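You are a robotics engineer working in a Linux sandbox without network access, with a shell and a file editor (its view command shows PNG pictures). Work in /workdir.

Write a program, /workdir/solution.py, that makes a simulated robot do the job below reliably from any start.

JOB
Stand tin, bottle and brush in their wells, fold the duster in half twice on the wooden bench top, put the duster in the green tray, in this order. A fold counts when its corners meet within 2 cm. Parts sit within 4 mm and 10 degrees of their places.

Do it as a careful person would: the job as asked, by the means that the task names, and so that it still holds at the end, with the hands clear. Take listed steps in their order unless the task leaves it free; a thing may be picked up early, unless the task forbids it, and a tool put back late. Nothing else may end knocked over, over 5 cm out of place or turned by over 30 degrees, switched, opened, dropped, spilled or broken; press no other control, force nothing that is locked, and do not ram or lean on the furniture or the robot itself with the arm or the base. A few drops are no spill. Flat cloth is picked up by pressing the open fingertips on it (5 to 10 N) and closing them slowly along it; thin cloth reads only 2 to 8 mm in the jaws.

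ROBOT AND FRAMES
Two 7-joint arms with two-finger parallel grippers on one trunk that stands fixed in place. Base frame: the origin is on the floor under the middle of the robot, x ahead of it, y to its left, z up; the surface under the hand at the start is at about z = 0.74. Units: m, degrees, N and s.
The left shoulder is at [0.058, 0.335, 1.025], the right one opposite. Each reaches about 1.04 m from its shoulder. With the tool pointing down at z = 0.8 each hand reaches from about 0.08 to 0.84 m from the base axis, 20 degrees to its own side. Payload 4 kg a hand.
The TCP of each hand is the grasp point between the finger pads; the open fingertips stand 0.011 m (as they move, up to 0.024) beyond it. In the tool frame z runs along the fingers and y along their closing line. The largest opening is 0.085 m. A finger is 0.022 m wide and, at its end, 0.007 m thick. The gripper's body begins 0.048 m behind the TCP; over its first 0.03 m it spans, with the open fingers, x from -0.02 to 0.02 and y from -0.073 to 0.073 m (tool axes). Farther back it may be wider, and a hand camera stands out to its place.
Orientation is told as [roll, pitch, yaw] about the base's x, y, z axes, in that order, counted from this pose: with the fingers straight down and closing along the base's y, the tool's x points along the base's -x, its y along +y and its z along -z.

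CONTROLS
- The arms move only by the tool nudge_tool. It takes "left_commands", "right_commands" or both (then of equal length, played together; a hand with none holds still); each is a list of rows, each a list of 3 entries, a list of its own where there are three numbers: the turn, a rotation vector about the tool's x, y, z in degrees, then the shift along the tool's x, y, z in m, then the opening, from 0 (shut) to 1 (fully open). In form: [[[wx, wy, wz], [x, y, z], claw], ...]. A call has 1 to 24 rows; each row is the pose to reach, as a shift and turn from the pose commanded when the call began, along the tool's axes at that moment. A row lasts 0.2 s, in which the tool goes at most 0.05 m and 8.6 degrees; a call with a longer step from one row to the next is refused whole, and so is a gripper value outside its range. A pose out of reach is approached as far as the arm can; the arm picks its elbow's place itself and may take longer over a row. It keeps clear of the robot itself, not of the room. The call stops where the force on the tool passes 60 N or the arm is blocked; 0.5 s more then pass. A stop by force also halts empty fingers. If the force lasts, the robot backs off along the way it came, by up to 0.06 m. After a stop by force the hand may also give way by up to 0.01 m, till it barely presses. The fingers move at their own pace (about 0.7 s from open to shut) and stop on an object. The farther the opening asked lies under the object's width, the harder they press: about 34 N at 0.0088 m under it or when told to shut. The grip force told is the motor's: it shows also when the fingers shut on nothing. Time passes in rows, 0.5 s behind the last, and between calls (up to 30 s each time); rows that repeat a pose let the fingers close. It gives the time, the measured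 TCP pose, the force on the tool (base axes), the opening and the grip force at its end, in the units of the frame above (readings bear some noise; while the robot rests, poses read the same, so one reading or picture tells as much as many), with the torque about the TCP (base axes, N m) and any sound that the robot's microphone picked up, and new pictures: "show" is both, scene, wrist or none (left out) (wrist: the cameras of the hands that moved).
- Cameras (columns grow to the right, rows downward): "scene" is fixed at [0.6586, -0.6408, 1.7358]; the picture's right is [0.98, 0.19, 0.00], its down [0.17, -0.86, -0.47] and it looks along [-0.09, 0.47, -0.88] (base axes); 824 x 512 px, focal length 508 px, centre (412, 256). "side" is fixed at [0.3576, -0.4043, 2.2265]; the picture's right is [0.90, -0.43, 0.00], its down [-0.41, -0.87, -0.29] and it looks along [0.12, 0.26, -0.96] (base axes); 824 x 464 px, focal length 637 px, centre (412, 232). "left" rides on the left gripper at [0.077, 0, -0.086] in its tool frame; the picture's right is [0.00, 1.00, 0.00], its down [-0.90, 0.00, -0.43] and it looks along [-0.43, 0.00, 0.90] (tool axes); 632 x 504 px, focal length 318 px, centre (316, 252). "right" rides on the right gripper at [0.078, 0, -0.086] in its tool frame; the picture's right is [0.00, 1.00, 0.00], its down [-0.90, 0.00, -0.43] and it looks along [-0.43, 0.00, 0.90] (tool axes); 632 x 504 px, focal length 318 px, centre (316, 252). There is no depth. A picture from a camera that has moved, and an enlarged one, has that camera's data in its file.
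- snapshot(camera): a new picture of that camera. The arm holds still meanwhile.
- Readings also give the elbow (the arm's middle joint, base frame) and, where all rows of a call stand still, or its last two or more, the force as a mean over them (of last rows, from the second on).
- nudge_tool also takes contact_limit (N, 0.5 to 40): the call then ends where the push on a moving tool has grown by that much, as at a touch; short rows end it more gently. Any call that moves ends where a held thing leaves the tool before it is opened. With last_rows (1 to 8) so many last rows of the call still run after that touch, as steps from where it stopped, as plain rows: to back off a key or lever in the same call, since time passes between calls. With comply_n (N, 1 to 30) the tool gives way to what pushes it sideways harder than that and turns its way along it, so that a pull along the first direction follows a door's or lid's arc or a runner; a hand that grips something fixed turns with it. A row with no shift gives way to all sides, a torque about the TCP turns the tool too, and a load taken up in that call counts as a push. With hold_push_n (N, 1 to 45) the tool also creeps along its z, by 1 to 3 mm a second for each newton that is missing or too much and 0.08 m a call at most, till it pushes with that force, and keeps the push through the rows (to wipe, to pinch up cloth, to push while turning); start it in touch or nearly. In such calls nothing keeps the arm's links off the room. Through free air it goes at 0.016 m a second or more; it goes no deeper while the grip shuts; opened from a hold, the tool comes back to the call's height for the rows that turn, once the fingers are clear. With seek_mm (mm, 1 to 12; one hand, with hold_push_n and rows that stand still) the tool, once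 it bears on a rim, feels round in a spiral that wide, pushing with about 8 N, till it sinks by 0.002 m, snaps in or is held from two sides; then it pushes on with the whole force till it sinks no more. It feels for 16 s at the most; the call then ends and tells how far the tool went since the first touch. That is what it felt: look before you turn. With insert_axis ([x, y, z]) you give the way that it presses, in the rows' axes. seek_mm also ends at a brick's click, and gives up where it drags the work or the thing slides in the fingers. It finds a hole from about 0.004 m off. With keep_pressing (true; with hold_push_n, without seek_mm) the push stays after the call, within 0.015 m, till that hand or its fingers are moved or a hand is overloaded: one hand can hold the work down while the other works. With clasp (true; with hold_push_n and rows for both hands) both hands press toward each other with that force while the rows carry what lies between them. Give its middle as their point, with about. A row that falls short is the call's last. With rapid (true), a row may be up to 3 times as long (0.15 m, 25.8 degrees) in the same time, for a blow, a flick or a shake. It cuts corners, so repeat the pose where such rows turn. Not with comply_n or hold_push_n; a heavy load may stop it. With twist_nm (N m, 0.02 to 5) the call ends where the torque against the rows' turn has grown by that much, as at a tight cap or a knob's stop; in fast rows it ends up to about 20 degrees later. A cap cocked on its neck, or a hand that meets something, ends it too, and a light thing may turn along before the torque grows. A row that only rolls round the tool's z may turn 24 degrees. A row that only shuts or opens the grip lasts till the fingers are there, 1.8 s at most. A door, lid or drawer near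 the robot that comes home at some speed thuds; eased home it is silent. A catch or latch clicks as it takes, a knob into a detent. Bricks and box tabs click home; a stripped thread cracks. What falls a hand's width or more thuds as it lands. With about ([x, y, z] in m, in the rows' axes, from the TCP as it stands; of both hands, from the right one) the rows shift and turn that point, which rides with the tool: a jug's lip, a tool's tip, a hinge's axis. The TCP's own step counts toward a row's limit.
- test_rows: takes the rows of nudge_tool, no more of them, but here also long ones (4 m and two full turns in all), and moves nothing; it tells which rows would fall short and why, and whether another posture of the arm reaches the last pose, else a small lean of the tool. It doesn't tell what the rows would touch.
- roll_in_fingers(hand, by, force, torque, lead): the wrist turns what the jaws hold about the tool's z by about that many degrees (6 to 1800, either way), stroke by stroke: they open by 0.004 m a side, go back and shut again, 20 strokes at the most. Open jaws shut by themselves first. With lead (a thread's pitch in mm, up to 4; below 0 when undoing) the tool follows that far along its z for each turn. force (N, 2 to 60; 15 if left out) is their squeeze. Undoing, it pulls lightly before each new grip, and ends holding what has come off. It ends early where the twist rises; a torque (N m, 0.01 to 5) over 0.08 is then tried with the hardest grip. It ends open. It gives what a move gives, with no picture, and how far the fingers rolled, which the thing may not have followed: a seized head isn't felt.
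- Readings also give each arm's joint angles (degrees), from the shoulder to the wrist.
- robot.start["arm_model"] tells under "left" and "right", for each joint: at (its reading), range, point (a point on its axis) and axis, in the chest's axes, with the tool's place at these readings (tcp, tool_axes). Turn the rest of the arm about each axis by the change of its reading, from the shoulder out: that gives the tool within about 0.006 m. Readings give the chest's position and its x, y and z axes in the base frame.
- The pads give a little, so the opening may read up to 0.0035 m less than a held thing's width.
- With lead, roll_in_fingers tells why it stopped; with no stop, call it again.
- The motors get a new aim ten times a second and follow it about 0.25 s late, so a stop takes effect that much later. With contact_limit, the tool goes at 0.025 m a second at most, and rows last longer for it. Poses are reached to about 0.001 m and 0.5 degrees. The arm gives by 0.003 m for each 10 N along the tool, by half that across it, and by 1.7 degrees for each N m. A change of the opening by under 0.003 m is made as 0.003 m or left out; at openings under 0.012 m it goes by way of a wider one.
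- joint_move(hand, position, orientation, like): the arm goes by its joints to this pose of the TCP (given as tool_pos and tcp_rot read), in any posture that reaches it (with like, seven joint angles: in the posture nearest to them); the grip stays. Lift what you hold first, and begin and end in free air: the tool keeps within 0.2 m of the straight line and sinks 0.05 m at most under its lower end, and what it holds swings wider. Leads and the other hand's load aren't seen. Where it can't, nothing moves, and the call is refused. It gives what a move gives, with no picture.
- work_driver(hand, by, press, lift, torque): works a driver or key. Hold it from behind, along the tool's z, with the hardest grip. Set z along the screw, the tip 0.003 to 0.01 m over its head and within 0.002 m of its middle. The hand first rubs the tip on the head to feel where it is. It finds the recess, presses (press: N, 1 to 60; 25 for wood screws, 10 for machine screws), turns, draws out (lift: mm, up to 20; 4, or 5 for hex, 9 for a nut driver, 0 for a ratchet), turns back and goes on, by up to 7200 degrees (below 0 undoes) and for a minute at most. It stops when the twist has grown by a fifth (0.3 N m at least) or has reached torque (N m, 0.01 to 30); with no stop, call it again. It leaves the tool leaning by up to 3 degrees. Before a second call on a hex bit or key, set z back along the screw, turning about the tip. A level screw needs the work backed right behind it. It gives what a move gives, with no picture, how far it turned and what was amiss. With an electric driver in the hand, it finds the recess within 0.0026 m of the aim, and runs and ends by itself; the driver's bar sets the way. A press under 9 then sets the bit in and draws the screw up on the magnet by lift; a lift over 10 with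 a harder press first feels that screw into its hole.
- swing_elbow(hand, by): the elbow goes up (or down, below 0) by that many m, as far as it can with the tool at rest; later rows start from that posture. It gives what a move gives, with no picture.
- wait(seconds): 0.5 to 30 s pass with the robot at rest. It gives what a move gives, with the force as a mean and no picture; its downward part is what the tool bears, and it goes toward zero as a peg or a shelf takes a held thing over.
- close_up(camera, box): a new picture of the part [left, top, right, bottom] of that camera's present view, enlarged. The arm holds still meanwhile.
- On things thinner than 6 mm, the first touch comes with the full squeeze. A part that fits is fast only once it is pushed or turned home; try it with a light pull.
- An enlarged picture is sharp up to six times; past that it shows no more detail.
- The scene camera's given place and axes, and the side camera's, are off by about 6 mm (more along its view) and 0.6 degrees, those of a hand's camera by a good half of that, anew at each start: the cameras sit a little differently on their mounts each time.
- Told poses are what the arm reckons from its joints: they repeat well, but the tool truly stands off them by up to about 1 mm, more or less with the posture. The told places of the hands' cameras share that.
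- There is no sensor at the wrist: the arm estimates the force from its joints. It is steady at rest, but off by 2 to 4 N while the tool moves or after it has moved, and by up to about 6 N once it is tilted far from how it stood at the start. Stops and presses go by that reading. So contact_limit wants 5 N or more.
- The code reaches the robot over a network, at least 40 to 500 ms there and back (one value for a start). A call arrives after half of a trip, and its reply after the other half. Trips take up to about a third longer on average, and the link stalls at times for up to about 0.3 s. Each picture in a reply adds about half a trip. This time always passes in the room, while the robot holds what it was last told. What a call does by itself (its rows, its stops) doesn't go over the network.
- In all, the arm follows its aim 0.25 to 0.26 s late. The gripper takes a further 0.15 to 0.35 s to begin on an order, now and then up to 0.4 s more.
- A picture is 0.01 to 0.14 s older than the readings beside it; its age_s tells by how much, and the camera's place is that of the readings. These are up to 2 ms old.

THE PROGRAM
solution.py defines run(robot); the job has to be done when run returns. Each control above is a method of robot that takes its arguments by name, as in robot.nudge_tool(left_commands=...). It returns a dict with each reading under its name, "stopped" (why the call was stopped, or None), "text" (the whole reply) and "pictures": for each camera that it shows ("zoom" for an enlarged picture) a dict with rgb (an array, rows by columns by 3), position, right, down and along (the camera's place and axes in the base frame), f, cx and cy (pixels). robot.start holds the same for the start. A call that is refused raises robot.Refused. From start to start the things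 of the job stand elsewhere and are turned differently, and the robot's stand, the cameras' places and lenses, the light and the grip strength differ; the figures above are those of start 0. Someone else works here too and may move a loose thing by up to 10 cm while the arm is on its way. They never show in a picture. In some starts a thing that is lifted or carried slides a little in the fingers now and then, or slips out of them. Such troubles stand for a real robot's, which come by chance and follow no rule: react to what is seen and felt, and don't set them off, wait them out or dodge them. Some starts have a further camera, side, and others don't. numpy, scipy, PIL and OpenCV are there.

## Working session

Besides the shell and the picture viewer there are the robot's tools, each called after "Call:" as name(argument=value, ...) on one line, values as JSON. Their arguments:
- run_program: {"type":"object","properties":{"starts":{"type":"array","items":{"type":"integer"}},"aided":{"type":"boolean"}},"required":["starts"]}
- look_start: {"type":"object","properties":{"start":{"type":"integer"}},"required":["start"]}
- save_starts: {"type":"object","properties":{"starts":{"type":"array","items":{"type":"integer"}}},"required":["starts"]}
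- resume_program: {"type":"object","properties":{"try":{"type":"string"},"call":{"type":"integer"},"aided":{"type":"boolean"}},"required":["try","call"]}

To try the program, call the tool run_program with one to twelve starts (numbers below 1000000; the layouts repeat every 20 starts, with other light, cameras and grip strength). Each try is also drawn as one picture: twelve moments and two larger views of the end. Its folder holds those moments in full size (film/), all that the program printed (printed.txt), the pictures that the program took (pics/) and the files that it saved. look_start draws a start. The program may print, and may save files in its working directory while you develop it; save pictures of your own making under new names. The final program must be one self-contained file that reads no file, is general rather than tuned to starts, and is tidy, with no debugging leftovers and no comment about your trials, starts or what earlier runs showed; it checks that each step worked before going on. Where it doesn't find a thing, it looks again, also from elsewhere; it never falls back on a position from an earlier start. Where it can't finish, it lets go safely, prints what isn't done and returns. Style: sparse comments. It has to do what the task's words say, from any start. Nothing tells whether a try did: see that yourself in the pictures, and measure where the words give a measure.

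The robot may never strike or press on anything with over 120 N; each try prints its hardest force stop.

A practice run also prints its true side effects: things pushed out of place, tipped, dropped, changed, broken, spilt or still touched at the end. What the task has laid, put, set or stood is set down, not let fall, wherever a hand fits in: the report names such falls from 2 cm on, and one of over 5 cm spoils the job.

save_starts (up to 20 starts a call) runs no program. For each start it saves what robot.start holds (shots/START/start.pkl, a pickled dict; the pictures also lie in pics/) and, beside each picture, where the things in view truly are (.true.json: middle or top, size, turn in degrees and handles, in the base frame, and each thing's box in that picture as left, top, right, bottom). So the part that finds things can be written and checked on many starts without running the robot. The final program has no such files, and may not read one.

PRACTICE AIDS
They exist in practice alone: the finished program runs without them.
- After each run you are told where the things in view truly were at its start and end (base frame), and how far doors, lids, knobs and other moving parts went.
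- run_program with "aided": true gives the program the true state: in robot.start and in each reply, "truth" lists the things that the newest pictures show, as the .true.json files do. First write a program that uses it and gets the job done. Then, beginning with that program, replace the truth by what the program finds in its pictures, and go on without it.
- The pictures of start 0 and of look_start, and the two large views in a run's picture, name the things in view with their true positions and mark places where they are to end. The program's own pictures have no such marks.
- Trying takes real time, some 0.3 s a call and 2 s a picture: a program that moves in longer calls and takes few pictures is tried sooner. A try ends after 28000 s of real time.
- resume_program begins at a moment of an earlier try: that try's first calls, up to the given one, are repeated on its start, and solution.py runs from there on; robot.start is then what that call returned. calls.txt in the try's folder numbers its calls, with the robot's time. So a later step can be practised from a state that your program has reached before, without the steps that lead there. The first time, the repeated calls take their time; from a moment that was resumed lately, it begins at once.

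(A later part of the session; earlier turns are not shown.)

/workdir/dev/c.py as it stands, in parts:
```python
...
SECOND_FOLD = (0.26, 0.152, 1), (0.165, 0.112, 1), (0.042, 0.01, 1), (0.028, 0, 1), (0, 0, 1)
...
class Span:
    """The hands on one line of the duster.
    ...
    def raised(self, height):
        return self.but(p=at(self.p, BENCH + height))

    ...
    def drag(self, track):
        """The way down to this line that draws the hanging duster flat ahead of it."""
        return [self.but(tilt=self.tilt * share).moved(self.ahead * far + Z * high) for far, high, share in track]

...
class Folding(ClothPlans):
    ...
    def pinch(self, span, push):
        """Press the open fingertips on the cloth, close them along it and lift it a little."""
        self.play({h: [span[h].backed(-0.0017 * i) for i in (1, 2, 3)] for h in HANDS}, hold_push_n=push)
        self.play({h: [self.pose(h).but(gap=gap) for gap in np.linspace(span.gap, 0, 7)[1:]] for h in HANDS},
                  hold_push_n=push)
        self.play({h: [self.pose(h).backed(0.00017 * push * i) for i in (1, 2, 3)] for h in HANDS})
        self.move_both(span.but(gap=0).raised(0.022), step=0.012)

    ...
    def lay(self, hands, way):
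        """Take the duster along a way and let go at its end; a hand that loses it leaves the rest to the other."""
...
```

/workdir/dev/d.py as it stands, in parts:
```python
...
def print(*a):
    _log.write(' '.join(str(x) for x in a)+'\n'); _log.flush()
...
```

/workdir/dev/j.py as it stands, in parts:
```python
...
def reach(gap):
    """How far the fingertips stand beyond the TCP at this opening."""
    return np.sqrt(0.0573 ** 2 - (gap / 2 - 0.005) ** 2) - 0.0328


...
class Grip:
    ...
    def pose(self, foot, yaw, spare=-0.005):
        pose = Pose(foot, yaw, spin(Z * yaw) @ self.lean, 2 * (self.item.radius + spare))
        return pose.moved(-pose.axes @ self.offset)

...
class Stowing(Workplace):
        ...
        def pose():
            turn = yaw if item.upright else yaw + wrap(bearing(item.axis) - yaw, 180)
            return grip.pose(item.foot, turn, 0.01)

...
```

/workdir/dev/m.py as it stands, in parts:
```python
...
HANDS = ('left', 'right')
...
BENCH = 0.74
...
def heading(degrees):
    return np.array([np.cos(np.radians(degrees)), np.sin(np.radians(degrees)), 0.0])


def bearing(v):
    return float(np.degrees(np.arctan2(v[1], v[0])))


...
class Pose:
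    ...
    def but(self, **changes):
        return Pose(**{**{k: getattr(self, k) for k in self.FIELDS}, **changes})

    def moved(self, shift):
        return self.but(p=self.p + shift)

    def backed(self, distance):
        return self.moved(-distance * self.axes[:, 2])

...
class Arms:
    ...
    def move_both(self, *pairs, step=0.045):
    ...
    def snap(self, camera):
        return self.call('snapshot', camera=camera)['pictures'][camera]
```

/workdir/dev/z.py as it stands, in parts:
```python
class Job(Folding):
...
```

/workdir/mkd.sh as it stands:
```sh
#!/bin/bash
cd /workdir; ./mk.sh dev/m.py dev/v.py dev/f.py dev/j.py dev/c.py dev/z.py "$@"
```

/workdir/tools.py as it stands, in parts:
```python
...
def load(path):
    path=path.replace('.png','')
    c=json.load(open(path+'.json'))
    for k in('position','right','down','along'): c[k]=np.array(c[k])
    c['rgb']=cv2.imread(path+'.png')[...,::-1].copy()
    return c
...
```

```bash
cd /workdir && grep -h -e 'pinch w[0-9./]* top[0-9]*$' runs/05[01]_start*/log.txt | awk '{printf "%s ", $3}'; echo; ls -d runs/05[01]_start* | sed 's/.*start//' | tr '\n' ' '; echo; awk '$2>190 && $2<232' runs/051_start438/calls.txt | tr '\n' ';'; python3 - <<'E'
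import pickle
s=pickle.load(open('/workdir/shots/438/start.pkl','rb')); print(s['text'][:300]); print(s.keys())
E
cat > dev/e20.py <<'E'

SHIFT,PUSH,INL,INR=0.005,22,0,0
def run(robot):
  try:
    a=Job(robot); a.snap('scene'); a.gap={h:.04 for h in HANDS}
    tl,tr=[a.pose(h).backed(-reach(.04)).p for h in HANDS]
    span=Span((tl+tr)/2,bearing(tl-tr),np.linalg.norm(tl-tr)/2,(180,-180),(10,20),gap=.04)
    span=span.but(half=span.half-(INL+INR)/2).moved(span.ahead*SHIFT+heading(span.turn)*(INR-INL)/2).raised(.014)
    a.move_both(span); a.pinch(span,PUSH); print(a.state['left_gripper_force'],a.state['right_gripper_force'])
    held=span.but(half=span.half+.001,gap=0); a.move_both(held.raised(.172),step=.025)
    a.lay(HANDS,held.but(p=[.55,.08,BENCH+.011],turn=-10,tilt=(15,35)).drag(SECOND_FOLD))
  except Exception: print(traceback.format_exc())
E
./mkd.sh dev/d.py dev/e20.py
```

```text
w2.5/2.5 w2.4/2.4 w2.0/2.4 w2.4/2.4 w2.5/2.5 w2.3/2.3 w2.3/2.3 w2.1/2.4 w2.3/2.9 w2.6/2.6 w2.0/2.4 w2.4/2.4 w2.3/2.9 w2.6/2.6 w2.0/2.4 w2.3/2.3 w2.5/2.5 w2.2/2.2 w2.3/2.3 w2.1/2.4 w2.5/2.5 w2.4/2.4 w2.3/2.3 
420 421 422 424 426 427 430 433 435 436 437 438 435 436 437 438 443 445 448 449 451 452 454 459 
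103 193.8 s nudge_tool;104 194.1 s snapshot;105 201.4 s nudge_tool;106 203.9 s joint_move;107 205.5 s nudge_tool;108 209.4 s nudge_tool;109 210.8 s nudge_tool;110 211.1 s snapshot;111 211.5 s snapshot;112 212.9 s nudge_tool;113 215.0 s nudge_tool;114 223.8 s nudge_tool;115 225.7 s nudge_tool;116 226.9 s nudge_tool;117 227.2 s snapshot;118 229.0 s nudge_tool;119 230.5 s nudge_tool;time: 0.0
left_tool_pos: [0.5006, 0.2119, 1.0148]
left_tcp_rot: [0.0, -0.1, 0.0]
left_wrist_force: [0.0, 0.0, 0.0]
left_wrist_torque: [0.0, 0.0, 0.0]
left_width: 0.0852
left_gripper_force: 0.1
left_joint angles: [-9.2, 26.1, -37.0, 84.3, 15.9, 74.9, 150.8]
left_elbow: [0.2381, 0.366, 1.404]
right_to
dict_keys(['stopped', 'text', 'time', 'left_tool_pos', 'left_tcp_rot', 'left_wrist_force', 'left_wrist_torque', 'left_width', 'left_gripper_force', 'left_joint angles', 'left_elbow', 'right_tool_pos', 'right_tcp_rot', 'right_wrist_force', 'right_wrist_torque', 'right_width', 'right_gripper_force', 'right_joint angles', 'right_elbow', 'chest position', 'chest axes', 'pictures', 'arm_model'])
```

```bash
cd /workdir; ls; ls dev; wc -l dev/*.py; cat mkd.sh; cat dev/c.py
```

```text
__pycache__
bundle.pkl
crop.py
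dev
ds.py
dump.py
lay.py
ld.py
lg.sh
mk.sh
mkd.sh
mkres.py
mont.py
mounts.pkl
pad0.pkl
pics
pl.sh
pm.py
rep.sh
rl.sh
rr.sh
runs
shots
show.sh
solution.py
start0
t1.py
t10.py
t11.py
t12.py
t13.py
t14.py
t15.py
t16.py
t17.py
t18.py
t19.py
t2.py
t20.py
t21.py
t22.py
t23.py
t24.py
t25.py
t26.py
t27.py
t28.py
t29.py
t3.py
t4.py
t5.py
t6.py
t7.py
t8.py
t9.py
tools.py
v
base.py
c.py
c_corner.py
c_direct0.py
c_direct1.py
c_direct2.py
c_direct3.py
c_old.py
c_tent0.py
c_tent1.py
c_tent2.py
c_tent3.py
c_tent4.py
d.py
e1.py
e10.py
e11.py
e12.py
e13.py
e14.py
e15.py
e16.py
e17.py
e18.py
e19.py
e2.py
e20.py
e3.py
e4.py
e5.py
e6.py
e7.py
e8.py
e9.py
f.py
j.py
j_1.py
j_old.py
lab.py
m.py
r1.py
r2.py
r3.py
r4.py
r5.py
res.py
v.py
x.py
x1.py
z.py
   113 dev/base.py
   285 dev/c.py
   183 dev/c_corner.py
   249 dev/c_direct0.py
   287 dev/c_direct1.py
   283 dev/c_direct2.py
   291 dev/c_direct3.py
   185 dev/c_old.py
   162 dev/c_tent0.py
   145 dev/c_tent1.py
   178 dev/c_tent2.py
   242 dev/c_tent3.py
   252 dev/c_tent4.py
    81 dev/d.py
    25 dev/e1.py
    38 dev/e10.py
    39 dev/e11.py
    28 dev/e12.py
    30 dev/e13.py
    35 dev/e14.py
    30 dev/e15.py
     9 dev/e16.py
    33 dev/e17.py
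    21 dev/e18.py
    32 dev/e19.py
    19 dev/e2.py
    12 dev/e20.py
    41 dev/e3.py
    39 dev/e4.py
    40 dev/e5.py
    27 dev/e6.py
    23 dev/e7.py
    17 dev/e8.py
    26 dev/e9.py
   286 dev/f.py
   455 dev/j.py
   440 dev/j_1.py
   404 dev/j_old.py
    13 dev/lab.py
   153 dev/m.py
     8 dev/r1.py
     8 dev/r2.py
    22 dev/r3.py
     9 dev/r4.py
     8 dev/r5.py
    15 dev/res.py
   123 dev/v.py
   119 dev/x.py
    21 dev/x1.py
    35 dev/z.py
  5619 total
#!/bin/bash
cd /workdir; ./mk.sh dev/m.py dev/v.py dev/f.py dev/j.py dev/c.py dev/z.py "$@"


# Ways down to a line: distance ahead of it, height over it, share of the final tilt.
FIRST_FOLD = (0.21, 0.163, 0), (0.17, 0.118, 0.3), (0.042, 0.01, 1), (0.028, 0, 1), (0, 0, 1)
SECOND_FOLD = (0.26, 0.152, 1), (0.165, 0.112, 1), (0.042, 0.01, 1), (0.028, 0, 1), (0, 0, 1)
SCOOP = (-0.04, 0.08, 1), (-0.035, 0.03, 1), (-0.028, 0, 1), (0, 0, 1)
INTO_TRAY = (0.26, 0.27, 0), (0.26, 0.15, 0.5), (0.18, 0.11, 1), (0.1, 0.032, 1), (0.015, 0.032, 1), (0, 0, 1)


class Span:
    """The hands on one line of the duster.

    p is the middle between their fingertips and turn the line's bearing from the right hand to the left one. Each
    hand leans toward the other by its splay, and ahead by its tilt; a tilted hand keeps its lower finger on the line.
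    """

    def __init__(self, p, turn, half, yaws, splay=(0, 0), tilt=(0, 0), gap=0.0):
        self.p, self.turn, self.half, self.yaws = np.array(p, float), turn, half, yaws
        self.splay, self.tilt, self.gap = splay, np.array(tilt) * np.ones(2), gap

    def but(self, **changes):
        return Span(**{**vars(self), **changes})

    def moved(self, shift):
        return self.but(p=self.p + shift)

    def raised(self, height):
        return self.but(p=at(self.p, BENCH + height))

    @property
    def ahead(self):
        return heading(self.turn + 90)

    def __getitem__(self, hand):
        index, outward = HANDS.index(hand), heading(self.turn) * SIGN[hand]
        pose = Pose(self.p + outward * self.half, self.turn + self.yaws[index],
                    self.ahead * self.tilt[index] - outward * self.splay[index], self.gap)
        closing = pose.axes[:, 1] * np.sign(pose.axes[:, 1] @ self.ahead)
        return pose.backed(reach(self.gap)).moved(closing * self.gap / 2 * min(self.tilt[index] / 20, 1))

    def drag(self, track):
        """The way down to this line that draws the hanging duster flat ahead of it."""
        return [self.but(tilt=self.tilt * share).moved(self.ahead * far + Z * high) for far, high, share in track]

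    def area(self, half, start, end):
        grid = np.stack(np.meshgrid(np.linspace(-half, half, 7), np.linspace(start, end, 7), 0), -1).reshape(-1, 3)
        return self.p + grid @ spin(Z * self.turn).T


class ClothPlans(Stowing):
    """Choosing where the duster is laid and how it gets into the tray."""

    def is_bare(self, points):
        return self.on_top(points, 0.005).all() and not self.on_tray(points, 0.025).any()

    def room_along(self, hands, way):
        """The least clearance of the hands on a way and as they let go at its end."""
        end = way[-1].but(gap=0.036)
        return min(self.room(h, [span[h] for span in way] + [end[h], end[h].backed(0.045)]) for h in hands)

    def strip_way(self, span):
        x = np.clip(0.55, self.low[0] + 0.22, self.high[0] - 0.17)
        ends = (span.but(p=[x, y, BENCH + 0.006], turn=90, tilt=12) for y in np.arange(-0.2, 0.3, 0.01))
        return max(ends, key=lambda end: self.is_bare(end.area(0.165, 0, 0.2)) - abs(end.p[1] - 0.04)).drag(FIRST_FOLD)

    def best_way(self, hands, options, least=-np.inf):
        """Of these pairs of cost and way, that with least cost and lack of room: its merit, below zero, and the way."""
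        best = (-np.inf, None)
        for cost, way in sorted(options, key=lambda option: option[0]):
            if max(best[0], least) > -cost:
                break
            merit = 3 * min(self.room_along(hands, way) - 0.01, 0) - cost
            best = (merit, way) if merit > best[0] else best
        return best

    def packet_way(self, span):
        """How to lay the twice folded duster so that it lies well for its way into the tray."""
        entries, options = self.entries(), []
        for x, y, turn in product(np.arange(0.34, 0.7, 0.03), np.arange(-0.2, 0.3, 0.04), range(-20, 21, 10)):
            end = span.but(p=[x, y, BENCH + 0.011], turn=turn)
            if self.is_bare(end.area(0.09, -0.06, 0.23)):
                rest = min(cost + 0.03 * np.linalg.norm(last.p - end.p) + 1e-4 * abs(last.turn - turn)
                           for cost, last in entries)
                options.append((rest, end))
        best, best_way = -0.5, None
        for rest, end in sorted(options, key=lambda option: option[0]):
            ways = [(5e-4 * (50 - sum(tilt)) + 5e-5 * abs(end.turn), end.but(tilt=tilt).drag(SECOND_FOLD))
                    for tilt in ((15, 35), (15, 25), (5, 20))]
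            merit, way = self.best_way(HANDS, ways, best + rest + 0.002)
            if merit > best + rest + 0.002:
                scooping, scoop = self.scoop_way(end.p, end.turn)
                merit += scooping + self.tray_way(scoop[-1], entries, best - merit - scooping)[0]
                best, best_way = (merit, way) if merit > best else (best, best_way)
        if best_way is None:
            raise Trouble('the top has no room for the second fold')
        return best_way

    def scoop_way(self, spot, turn):
        """The way on which the right hand's lower finger slides under a fold."""
        span = Span(spot, turn, 0, (0, -180), gap=0.04).raised(0.006)
        return self.best_way(['right'], [(1e-3 * (40 - tilt), span.but(tilt=tilt).drag(SCOOP)) for tilt in (40, 34, 28)])

    def entries(self):
        """For each bare wall of the tray, the cost and the line of leaving the duster after it has crossed that wall."""
        entries = []
        for side in (0, 90, -90):
            turn, options = wrap(self.tray.yaw + side + 90), []
            for tilt, far in product((32, 24, 16, 8, 0), (0.067, 0.058)):
                end = Span(self.tray.middle - heading(turn + 90) * far + Z * 0.009, turn, 0, (0, -180), tilt=tilt)
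                options.append((4e-4 * (32 - tilt) + 0.067 - far, end.drag(INTO_TRAY[-3:])))
            merit, way = self.best_way(['right'], options)
            entries.append((-merit, way[-1]))
        return entries

    def drawn_way(self, span, end, lead, run):
        """The cost and the curve on which the duster trails behind the hand, over the tray's wall and in."""
        guides = [span.p, span.p - span.ahead * lead, end.p + end.ahead * run, end.p + end.ahead * 0.015]
        way, tail, cost = [span.moved(span.ahead * 0.003).raised(0.045)], span.p + span.ahead * 0.1, 0
        for t in np.linspace(0, 1, 17)[1:]:
            point = np.array([(1 - t) ** 3, 3 * t * (1 - t) ** 2, 3 * t * t * (1 - t), t ** 3]) @ guides
            tail = point + unit(at(tail - point, 0)) * 0.1
            lag = wrap(bearing(tail - point) - 90 - end.turn)
            tilt = span.tilt + (end.tilt - span.tilt) * min(2 * t, 1)
            way.append(span.but(p=point, turn=end.turn + lag * (1 - t ** 4), tilt=tilt).raised(0.045))
            cost += 0.03 * np.linalg.norm(way[-1].p - way[-2].p) + 1e-4 * abs(way[-1].turn - way[-2].turn)
        swept = np.concatenate([s.area(0.08, 0, 0.16) for s in way])
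        cost += 3 * max(0.012 - self.clearance(swept, 0), 0) + 0.03 * (1 - self.on_top(swept).mean())
        return cost + 1e-3 * max(abs(lag) - 8, 0), way + [end]

    def hung_way(self, span, end):
        """The cost and the way on which the duster is lifted over the things in their wells."""
        over = span.but(tilt=15)
        return 0.08, [over.moved(span.ahead * 0.08).raised(0.16), over.raised(0.275)] + end.drag(INTO_TRAY)

    def tray_way(self, span, entries, least=-np.inf):
        span, options = span.but(gap=0), []
        for cost, end in entries:
            if -cost > least:
                ways = [self.drawn_way(span, end, *curve) for curve in product((0.02, 0.12, 0.24), (0.15, 0.3, 0.45))]
                options += [(cost + more, way) for more, way in ways + [self.hung_way(span, end)]]
        return self.best_way(['right'], options, least)


class Folding(ClothPlans):
    """Folding the duster twice and putting it in the tray."""

    def survey_cloth(self, near):
        def outlined(view):
            self.spot_tray(view)
            self.cloth = find_cloth(view, lambda p: self.on_top(p, -0.005), BENCH + 0.002)
            return self.cloth and self.cloth.whole

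        def found(view):
            return outlined(view) or self.cloth and (view := self.overlook(self.cloth.centre, 0.4)) and outlined(view)

        if not self.search(near, found):
            raise Trouble('the duster is nowhere to be seen')
        return self.cloth

    def follow(self, hands, *spans, step=0.02):
        if len(hands) == 2:
            return self.move_both(*spans, step=step)
        return self.move(hands[0], *(span[hands[0]] for span in spans), step=step)

    def come_over(self, span):
        return all(self.go(hand, span.raised(0.12)[hand], alone=False) for hand in sorted(HANDS, key=self.is_parked))

    def come_down(self, span, cloth, sure):
        """Bring both hands just over the duster; tells whether it still lies as it was seen."""
        self.move_both(span.raised(0.05))
        if not (sure or all(cloth.still_lies(self.look(hand), self.on_top) for hand in HANDS)):
            return False
        return not self.move_both(span)

    def pinch(self, span, push):
        """Press the open fingertips on the cloth, close them along it and lift it a little."""
        self.play({h: [span[h].backed(-0.0017 * i) for i in (1, 2, 3)] for h in HANDS}, hold_push_n=push)
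        self.play({h: [self.pose(h).but(gap=gap) for gap in np.linspace(span.gap, 0, 7)[1:]] for h in HANDS},
                  hold_push_n=push)
        self.play({h: [self.pose(h).backed(0.00017 * push * i) for i in (1, 2, 3)] for h in HANDS})
        self.move_both(span.but(gap=0).raised(0.022), step=0.012)

    def unpinch(self, span):
        """Let go of a pinched ridge and spread it flat with the fingertips."""
        ajar = span.but(gap=0.036).raised(0.012)
        self.move_both(span.but(gap=0).raised(0.014), ajar, step=0.012)
        self.play({h: [ajar[h].backed(-0.0017 * i) for i in (1, 2, 3)] for h in HANDS}, hold_push_n=6)
        self.play({h: [self.pose(h).but(gap=gap) for gap in np.linspace(0.046, 0.084, 4)] for h in HANDS}, hold_push_n=6)
        self.move_both(span.but(gap=0.084).raised(0.03))

    def shut(self, hand, span):
        self.play({hand: [span.but(gap=span.gap * share / 6)[hand] for share in (5, 4, 3, 2, 1, 0, 0)]})

    def lay(self, hands, way):
        """Take the duster along a way and let go at its end; a hand that loses it leaves the rest to the other."""
        stopped = self.follow(hands, way[0], step=0.025) or self.follow(hands, *way[1:])
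        if stopped and 'left the tool' in stopped:
            here = self.pose(hands[0]).p
            nearest = np.argmin([np.linalg.norm(span[hands[0]].p - here) for span in way[:-1]])
            stopped = self.follow(hands, *way[nearest + 1:])
        short = self.pose(hands[0]).p - way[-1][hands[0]].p
        if short[2] > 0.04:
            raise Trouble('the duster could not be laid down')
        self.release(hands, way[-1].moved(short) if stopped else way[-1])

    def release(self, hands, span):
        span = span.but(gap=0.036)
        self.follow(hands, span.but(gap=0.013), span.but(gap=0.026), span)
        away = {h: span[h].backed(0.045) for h in hands}
        self.play({h: self.trace(self.pose(h), [pose], 0.015) + self.trace(pose, [pose.moved(Z * 0.05)])
                   for h, pose in away.items()})

    def fold_once(self, cloth, sure):
        """Pinch the middles of two opposite edges, lift the duster by that line and lay it down doubled."""
        left, right = np.mean(cloth.side(3), 0), np.mean(cloth.side(1), 0)
        half = np.linalg.norm(left - right) / 2 - 0.02
        span = Span((left + right) / 2, bearing(left - right), half, (-4, -184), gap=0.04).raised(0.0075)
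        if not (self.come_over(span) and self.come_down(span, cloth, sure)):
            return cloth.centre
        self.pinch(span, 7.5)
        if min(map(self.width, HANDS)) < ONE_RIDGE:
            self.unpinch(span)
            return cloth.centre
        span = span.but(half=SIDE / 2 - 0.02, gap=0, yaws=(0, -180))
        self.move_both(span.raised(0.172), step=0.025)
        way = self.strip_way(span)
        self.lay(HANDS, way)
        return way[-1].p + way[-1].ahead * SIDE / 4

    def fold_again(self, cloth, sure):
        """Pinch both layers at the middles of the long edges, lift the duster and lay it down doubled again."""
        along = unit(cloth.corners[3] - cloth.corners[2])
        middle, across = cloth.corners.mean(0) - along * 0.0023, np.cross(along, Z)
        loose, spine = cloth.edge(middle, -across) + across * 0.0205, cloth.edge(middle, across) - across * 0.013
        half = np.linalg.norm(spine - loose) / 2
        span = Span((loose + spine) / 2, bearing(across), half, (180, -180), (10, 20), gap=0.04).raised(0.014)
        held = span.but(half=half + 0.001, gap=0)
        way = self.packet_way(held)
        self.go('left', self.parked('left'), alone=False)
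        # With its elbow out, the right wrist stays bent while the hand leans ahead.
        self.repose('right', span.raised(0.2)['right'], ELBOW_OUT)
        if not (self.come_over(span) and self.come_down(span, cloth, sure)):
            return cloth.centre
        self.pinch(span, 22)
        if min(map(self.width, HANDS)) < ONE_RIDGE:
            self.unpinch(span)
            return cloth.centre
        self.move_both(held.raised(0.172), step=0.025)
        self.lay(HANDS, way)
        return way[-1].p + way[-1].ahead * SIDE / 4

    def put_away(self, cloth, sure):
        """Slide one finger under the second fold, grip it and take the duster into the tray."""
        hand, along = 'right', unit(cloth.corners[2] - cloth.corners[1])
        inward = np.cross(Z, along)
        scooping, scoop = self.scoop_way(cloth.edge(cloth.centre, -inward) + inward * 0.009, bearing(along))
        merit, way = self.tray_way(scoop[-1], self.entries())
        if scooping + merit < -0.2:
            raise Trouble('no hand has room to take the duster into the tray')
        if not (self.go(hand, scoop[0][hand]) and (sure or cloth.still_lies(self.look(hand), self.on_top))):
            return cloth.centre
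        self.follow([hand], *scoop[1:3], step=0.03)
        self.follow([hand], scoop[3], step=0.006)
        self.shut(hand, scoop[3])
        if self.width(hand) < FOUR_LAYERS:
            self.release([hand], scoop[3])
            return cloth.centre
        self.lay([hand], way)
        return self.tray.middle

    def in_tray(self, cloth):
        local = self.tray.local(cloth.outline) - self.tray.local(self.tray.middle)
        return abs(local[:, :2]).max() < 0.107

    def duster(self):
        spot, before = self.cloth.centre if self.cloth else None, None
        for _ in range(10):
            cloth = self.survey_cloth(spot)
            if cloth.folds is None:
                raise Trouble('the duster does not lie neatly')
            if cloth.folds == 2 and self.in_tray(cloth):
                return
            sure = before is not None and abs(cloth.corners - before.corners).max() < 0.006
            spot, before = (self.fold_once, self.fold_again, self.put_away)[cloth.folds](cloth, sure), cloth
        raise Trouble('the duster could not be gripped')
```

```bash
cd /workdir; cat dev/m.py; cat dev/z.py; cat dev/d.py
```

```text
from contextlib import suppress
from functools import cached_property
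from itertools import product

import cv2
import numpy as np
from scipy.ndimage import binary_fill_holes, binary_opening, label
from scipy.optimize import least_squares, minimize
from scipy.spatial.transform import Rotation

X, Y, Z = np.eye(3)
DOWN = np.diag([-1.0, 1.0, -1.0])
HANDS = ('left', 'right')
SIGN = {'left': 1, 'right': -1}
JAWS = 0.085
BENCH = 0.74
SIDE = 0.315
ONE_RIDGE, FOUR_LAYERS = 0.0012, 0.0022
SAFE = 0.89
HOVER = 0.1
SLIDE = 0.033
ELBOW_UP, ELBOW_OUT = [0, 5, 0, 100, 0, 75, 0], [20, 45, -52, 90, 60, 65, -90]
TOP_SIZE = np.array([0.472, 0.848])


def unit(v):
    v = np.asarray(v, float)
    return v / np.linalg.norm(v)


def heading(degrees):
    return np.array([np.cos(np.radians(degrees)), np.sin(np.radians(degrees)), 0.0])


def bearing(v):
    return float(np.degrees(np.arctan2(v[1], v[0])))


def wrap(degrees, period=360):
    return (degrees + period / 2) % period - period / 2


def at(p, z):
    return np.array([p[0], p[1], z], float)


def spin(rotvec):
    return Rotation.from_rotvec(rotvec, degrees=True).as_matrix()


def azimuth(hand, p):
    return bearing(np.asarray(p) - [0.06, 0.33 * SIGN[hand], 0])


class Pose:
    """A hand's place, its yaw, the lean of its fingers (degrees, toward a level direction) and its opening."""
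    FIELDS = ('p', 'yaw', 'lean', 'gap')

    def __init__(self, p, yaw, lean=(0, 0, 0), gap=JAWS):
        self.p, self.yaw, self.lean, self.gap = np.array(p, float), yaw, np.array(lean, float), gap

    def but(self, **changes):
        return Pose(**{**{k: getattr(self, k) for k in self.FIELDS}, **changes})

    def moved(self, shift):
        return self.but(p=self.p + shift)

    def backed(self, distance):
        return self.moved(-distance * self.axes[:, 2])

    def toward(self, other, t):
        return Pose(*(getattr(self, k) * (1 - t) + getattr(other, k) * t for k in self.FIELDS))

    @cached_property
    def axes(self):
        return spin(np.cross(self.lean, Z)) @ spin(Z * self.yaw) @ DOWN


class Arms:
    def __init__(self, robot):
        self.robot = robot
        self.state = dict(robot.start)
        self.gap = {h: JAWS if self.state[h + '_gripper_force'] < 5 else 0.0 for h in HANDS}

    def call(self, name, **arguments):
        reply = getattr(self.robot, name)(**arguments)
        self.state.update(reply)
        return reply

    def width(self, hand):
        return self.state[hand + '_width']

    def pose(self, hand):
        p = np.array(self.state[hand + '_tool_pos'])
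        axes = Rotation.from_euler('xyz', self.state[hand + '_tcp_rot'], degrees=True).as_matrix() @ DOWN
        level = at(axes[:, 2], 0)
        size = np.linalg.norm(level)
        lean = level / max(size, 1e-9) * np.degrees(np.arctan2(size, -axes[2, 2]))
        yaw = bearing(-(spin(np.cross(lean, Z)).T @ axes)[:, 0])
        rough = azimuth(hand, p) + SIGN[hand] * (180 - self.state[hand + '_joint angles'][6])
        return Pose(p, rough + wrap(yaw - rough), lean, self.gap[hand])

    def is_at(self, hand, pose):
        now = self.pose(hand)
        return np.linalg.norm(now.p - pose.p) < 0.01 and np.linalg.norm(now.axes - pose.axes) < 0.1

    def trace(self, start, poses, step=0.045, turn=8.0):
        rows = []
        for end in poses:
            angle = abs(end.yaw - start.yaw) + np.linalg.norm(end.lean - start.lean)
            count = max(1, int(np.ceil(max(np.linalg.norm(end.p - start.p) / step, angle / turn))))
            rows += [start.toward(end, (i + 1) / count) for i in range(count)]
            start = end
        return rows

    def commands(self, hand, rows):
        now = self.pose(hand)
        back = now.axes.T
        return [[Rotation.from_matrix(back @ row.axes).as_rotvec(degrees=True).tolist(),
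                 (back @ (row.p - now.p)).tolist(), float(np.clip(row.gap / JAWS, 0, 1))] for row in rows]

    def play(self, tracks, **options):
        """Run rows for one hand or both, in as many calls as it takes; gives why they were stopped, if they were."""
        count = max(map(len, tracks.values()))
        tracks = {h: rows + rows[-1:] * (count - len(rows)) for h, rows in tracks.items()}
        for first in range(0, count, 22):
            lead = max(len(self.trace(self.pose(h), [rows[first]], 0.048, 8.3)) for h, rows in tracks.items())
            if lead > 3:
                return 'the arm fell short'
            part = {h: [self.pose(h).toward(rows[first], i / lead) for i in range(1, lead)] + rows[first:first + 22]
                    for h, rows in tracks.items()}
            commands = {h + '_commands': self.commands(h, rows) for h, rows in part.items()}
            self.gap.update({h: rows[-1].gap for h, rows in part.items()})
            stopped = self.call('nudge_tool', **commands, **options)['stopped']
            if stopped:
                return stopped
        return None

    def move(self, hand, *poses, step=0.045, turn=8.0, **options):
        return self.play({hand: self.trace(self.pose(hand), poses, step, turn)}, **options)

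    def move_both(self, *pairs, step=0.045):
        tracks = {h: [] for h in HANDS}
        last = {h: self.pose(h) for h in HANDS}
        for pair in pairs:
            count = max(len(self.trace(last[h], [pair[h]], step)) for h in HANDS)
            for h in HANDS:
                tracks[h] += [last[h].toward(pair[h], (i + 1) / count) for i in range(count)]
            last = pair
        return self.play(tracks)

    def snap(self, camera):
        return self.call('snapshot', camera=camera)['pictures'][camera]


class Job(Folding):
    def __init__(self, robot):
        super().__init__(robot)
        self.left_to_do = [f'stand the {item.name} in its well' for item in self.items]
        self.left_to_do += ['fold the duster twice', 'put the duster in the tray']

    def work(self):
        self.begin()
        for item in self.items:
            self.stand(item)
            self.left_to_do.pop(0)
        self.duster()
        self.left_to_do.clear()

    def put_down(self):
        """Lower whatever the hands still hold till it rests, let go and rise."""
        holding = [h for h in HANDS if self.state[h + '_gripper_force'] > 5 and self.width(h) > ONE_RIDGE]
        if holding:
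            down = {h: self.pose(h).but(p=at(self.pose(h).p, BENCH + 0.03)) for h in holding}
            self.play({h: self.trace(self.pose(h), [down[h]], 0.01) for h in holding}, contact_limit=6)
            self.play({h: [self.pose(h).but(gap=self.width(h) + 0.02)] for h in holding})
        low = [h for h in HANDS if self.pose(h).p[2] < SAFE]
        if low:
            self.play({h: self.trace(self.pose(h), [self.pose(h).backed(0.12)], 0.02) for h in low})


def run(robot):
    job = Job(robot)
    try:
        job.work()
    except (Trouble, robot.Refused) as trouble:
        print(f'Stopped: {trouble}. Not done:', ', '.join(job.left_to_do))
        job.put_down()

import traceback,time,os,re,pickle
_log=open('log.txt','w')
np.set_printoptions(precision=1,suppress=True,linewidth=200)
def print(*a):
    _log.write(' '.join(str(x) for x in a)+'\n'); _log.flush()
NAME={'tin':'polish tin','bottle':'oil bottle','brush':'track brush'}
def startno(): return int(re.search(r'start(\d+)', os.getcwd()).group(1))
def thing(a,name): return next((t for t in a.state.get('truth',[]) if t['name']==name),None)
def T(a): return f"{a.state['time']:.0f}s"
def after(cls,name,fn):
    old=getattr(cls,name)
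    def new(a,*p,**k):
        r=old(a,*p,**k)
        try: fn(a,r,*p)
        except Exception: print('hook',name,traceback.format_exc()[-200:])
        return r
    setattr(cls,name,new)
def note(a,tag,item,hand):
    t=thing(a,NAME[item.name]); p=a.pose(hand); g=thing(a,'green tray')
    s=f"{T(a)} {item.name} {tag} w{a.width(hand)*1000:.1f}"
    if t:
        c=np.array(t['centre']); s+=f" inhand{(c-p.p)@p.axes*1000} tilt{t['tilt']} z{(t['foot_top_z'][0]-BENCH)*1000:.0f}"
        if g: s+=f" well{(c-Tray(*g['centre'][:2],g['yaw']).well(item))[:2]*1000}"
    print(s)
after(Stowing,'take',lambda a,r,g,yaw: print(T(a),g.item.name,'take',r,g.hand,g.lean[:2],round(yaw),'' if g.item.upright else 'LYING'))
after(Stowing,'lower',lambda a,r,g,*p: r>0.003 and note(a,'touch %.0f'%(r*1000),g.item,g.hand))
after(Stowing,'finish_move',lambda a,r,g: note(a,'let go '+('seated' if g.item in a.seated else 'NOT SEATED'),g.item,g.hand))
after(Workplace,'unwind',lambda a,r,h: print(T(a),'unwind',h))
def dus(a,tag=''):
    t=thing(a,'duster') or (tag=='seen' and getattr(a,'ld',None)); s=f"{T(a)} {tag} w{a.width('left')*1000:.1f}/{a.width('right')*1000:.1f}"
    if tag=='seen': s=f"{T(a)} seen {a.cloth.size*1000} {a.cloth.fill:.2f} yaw{a.cloth.yaw:.0f} folds {a.cloth.folds}"+(f" intray {a.tray.local(a.cloth.centre)[:2]*1000+[40,0]} {abs((a.tray.local(a.cloth.outline)+[.04,0,0])[:,:2]).max()*1000:.0f}" if a.on_tray(a.cloth.centre) else '')
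    if t:
        C=np.array(t['own_corners']); D=lambda i,j: round(1000*np.linalg.norm(C[i]-C[j])); V=lambda i,j:'(%d %d %d)'%tuple(np.round((C[i]-C[j])*1000))
        s+=f" top{(t['top_z']-.74)*1000:.0f}"
        if D(0,1)<100: s+=f" MAX {max(D(i,j) for i in range(4) for j in range(4))} 0-3{V(0,3)} 1-2{V(1,2)} 3-2{V(3,2)}"
        elif D(0,3)<100: s+=f" 0-3{V(0,3)} 1-2{V(1,2)} len {D(0,1)} {D(3,2)}"
    print(s)
after(Folding,'survey_cloth',lambda a,r,*p: dus(a,'seen'))
_pinch0=Folding.pinch
def pinch0(a,span,push):
    t=thing(a,'duster') or getattr(a,'ld',None)
    if push>10 and t:
        C=np.array(t['own_corners']); u=unit(at(C[3]-C[2],0)); acr=np.cross(u,Z); b=C[2:].mean(0); tp=C[:2].mean(0); o=heading(span.turn)*span.half
        print('aim left in %.1f right in %.1f top %.1f along %.1f/%.1f'%tuple(1000*v for v in (SIDE/2-(span.p+o-b)@acr,(span.p-o-b)@acr,(span.p-o-tp)@acr,(span.p-b)@u,(span.p-tp)@u)))
    _pinch0(a,span,push); dus(a,'pinch')
    if push>10: a.snap('left')
Folding.pinch=pinch0
after(Stowing,'carry',lambda a,r,g,*p: (not r or abs(a.width(g.hand)-a.taken_width)>.0005) and print(T(a),g.item.name,'CARRY',r,'%.1f->%.1f'%(a.taken_width*1000,a.width(g.hand)*1000)))
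after(Folding,'unpinch',lambda a,r,*p: dus(a,'UNPINCH'))
after(Folding,'come_down',lambda a,r,*p: r or print(T(a),'MOVED'))
J=lambda a:' '.join('%d'%round(v) for v in a.state['right_joint angles'])
after(Folding,'come_over',lambda a,r,sp: sp.splay[1] and print(T(a),'spread',J(a)))
_release=Folding.release
def release(a,hands,span):
    dus(a,'laid (%.0f %.0f %.0f)'%(span.p[0]*1000,span.p[1]*1000,span.turn)+(' J '+J(a) if span.tilt[1]==35 else '')); _release(a,hands,span)
Folding.release=release
def look(a,hand):
    pic=a.snap(hand); a.ld=thing(a,'duster'); return View(pic,a.mount[hand],a.gains[hand])
Workplace.look=look
def fin(a,r):
    hand=min(HANDS,key=a.is_parked); v=a.look(hand); ok=a.spot_tray(v); out=[]
    for it in a.items:
        w=a.tray.well(it); sc,foot,_=it.confirm(v,w,Tray.DECK-Tray.FLOOR); out.append('%.2f/%.1f'%(sc,1000*np.linalg.norm(foot-w)))
    print(T(a),'final',ok,*out)
after(Folding,'duster',fin)
_play=Arms.play
def play(a,tracks,**o):
    if a.state['time']>480: raise SystemError('too long')
    r=_play(a,tracks,**o)
    for h,rows in tracks.items():
        e=np.linalg.norm(a.pose(h).p-rows[-1].p); ang=np.degrees(Rotation.from_matrix(a.pose(h).axes.T@rows[-1].axes).magnitude())
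        txt=' '.join(l for l in a.state['text'].split('\n') if not l.startswith(('left_','right_','time','chest')) and 'allow a turn' not in l)
        if not o and (r or e>0.012 or ang>2.5 or 'out of reach' in txt):
            print('OFF',T(a),h,round(e*1000),round(ang),np.round(rows[-1].p*1000),round(rows[-1].yaw),np.round(rows[-1].lean[:2]),np.round(a.state[h+'_joint angles']).astype(int),str(r)[:60],txt[:130])
    return r
Arms.play=play
_run=run
def run(robot):
    try: _run(robot); print('end')
    except Exception: print(traceback.format_exc())
```

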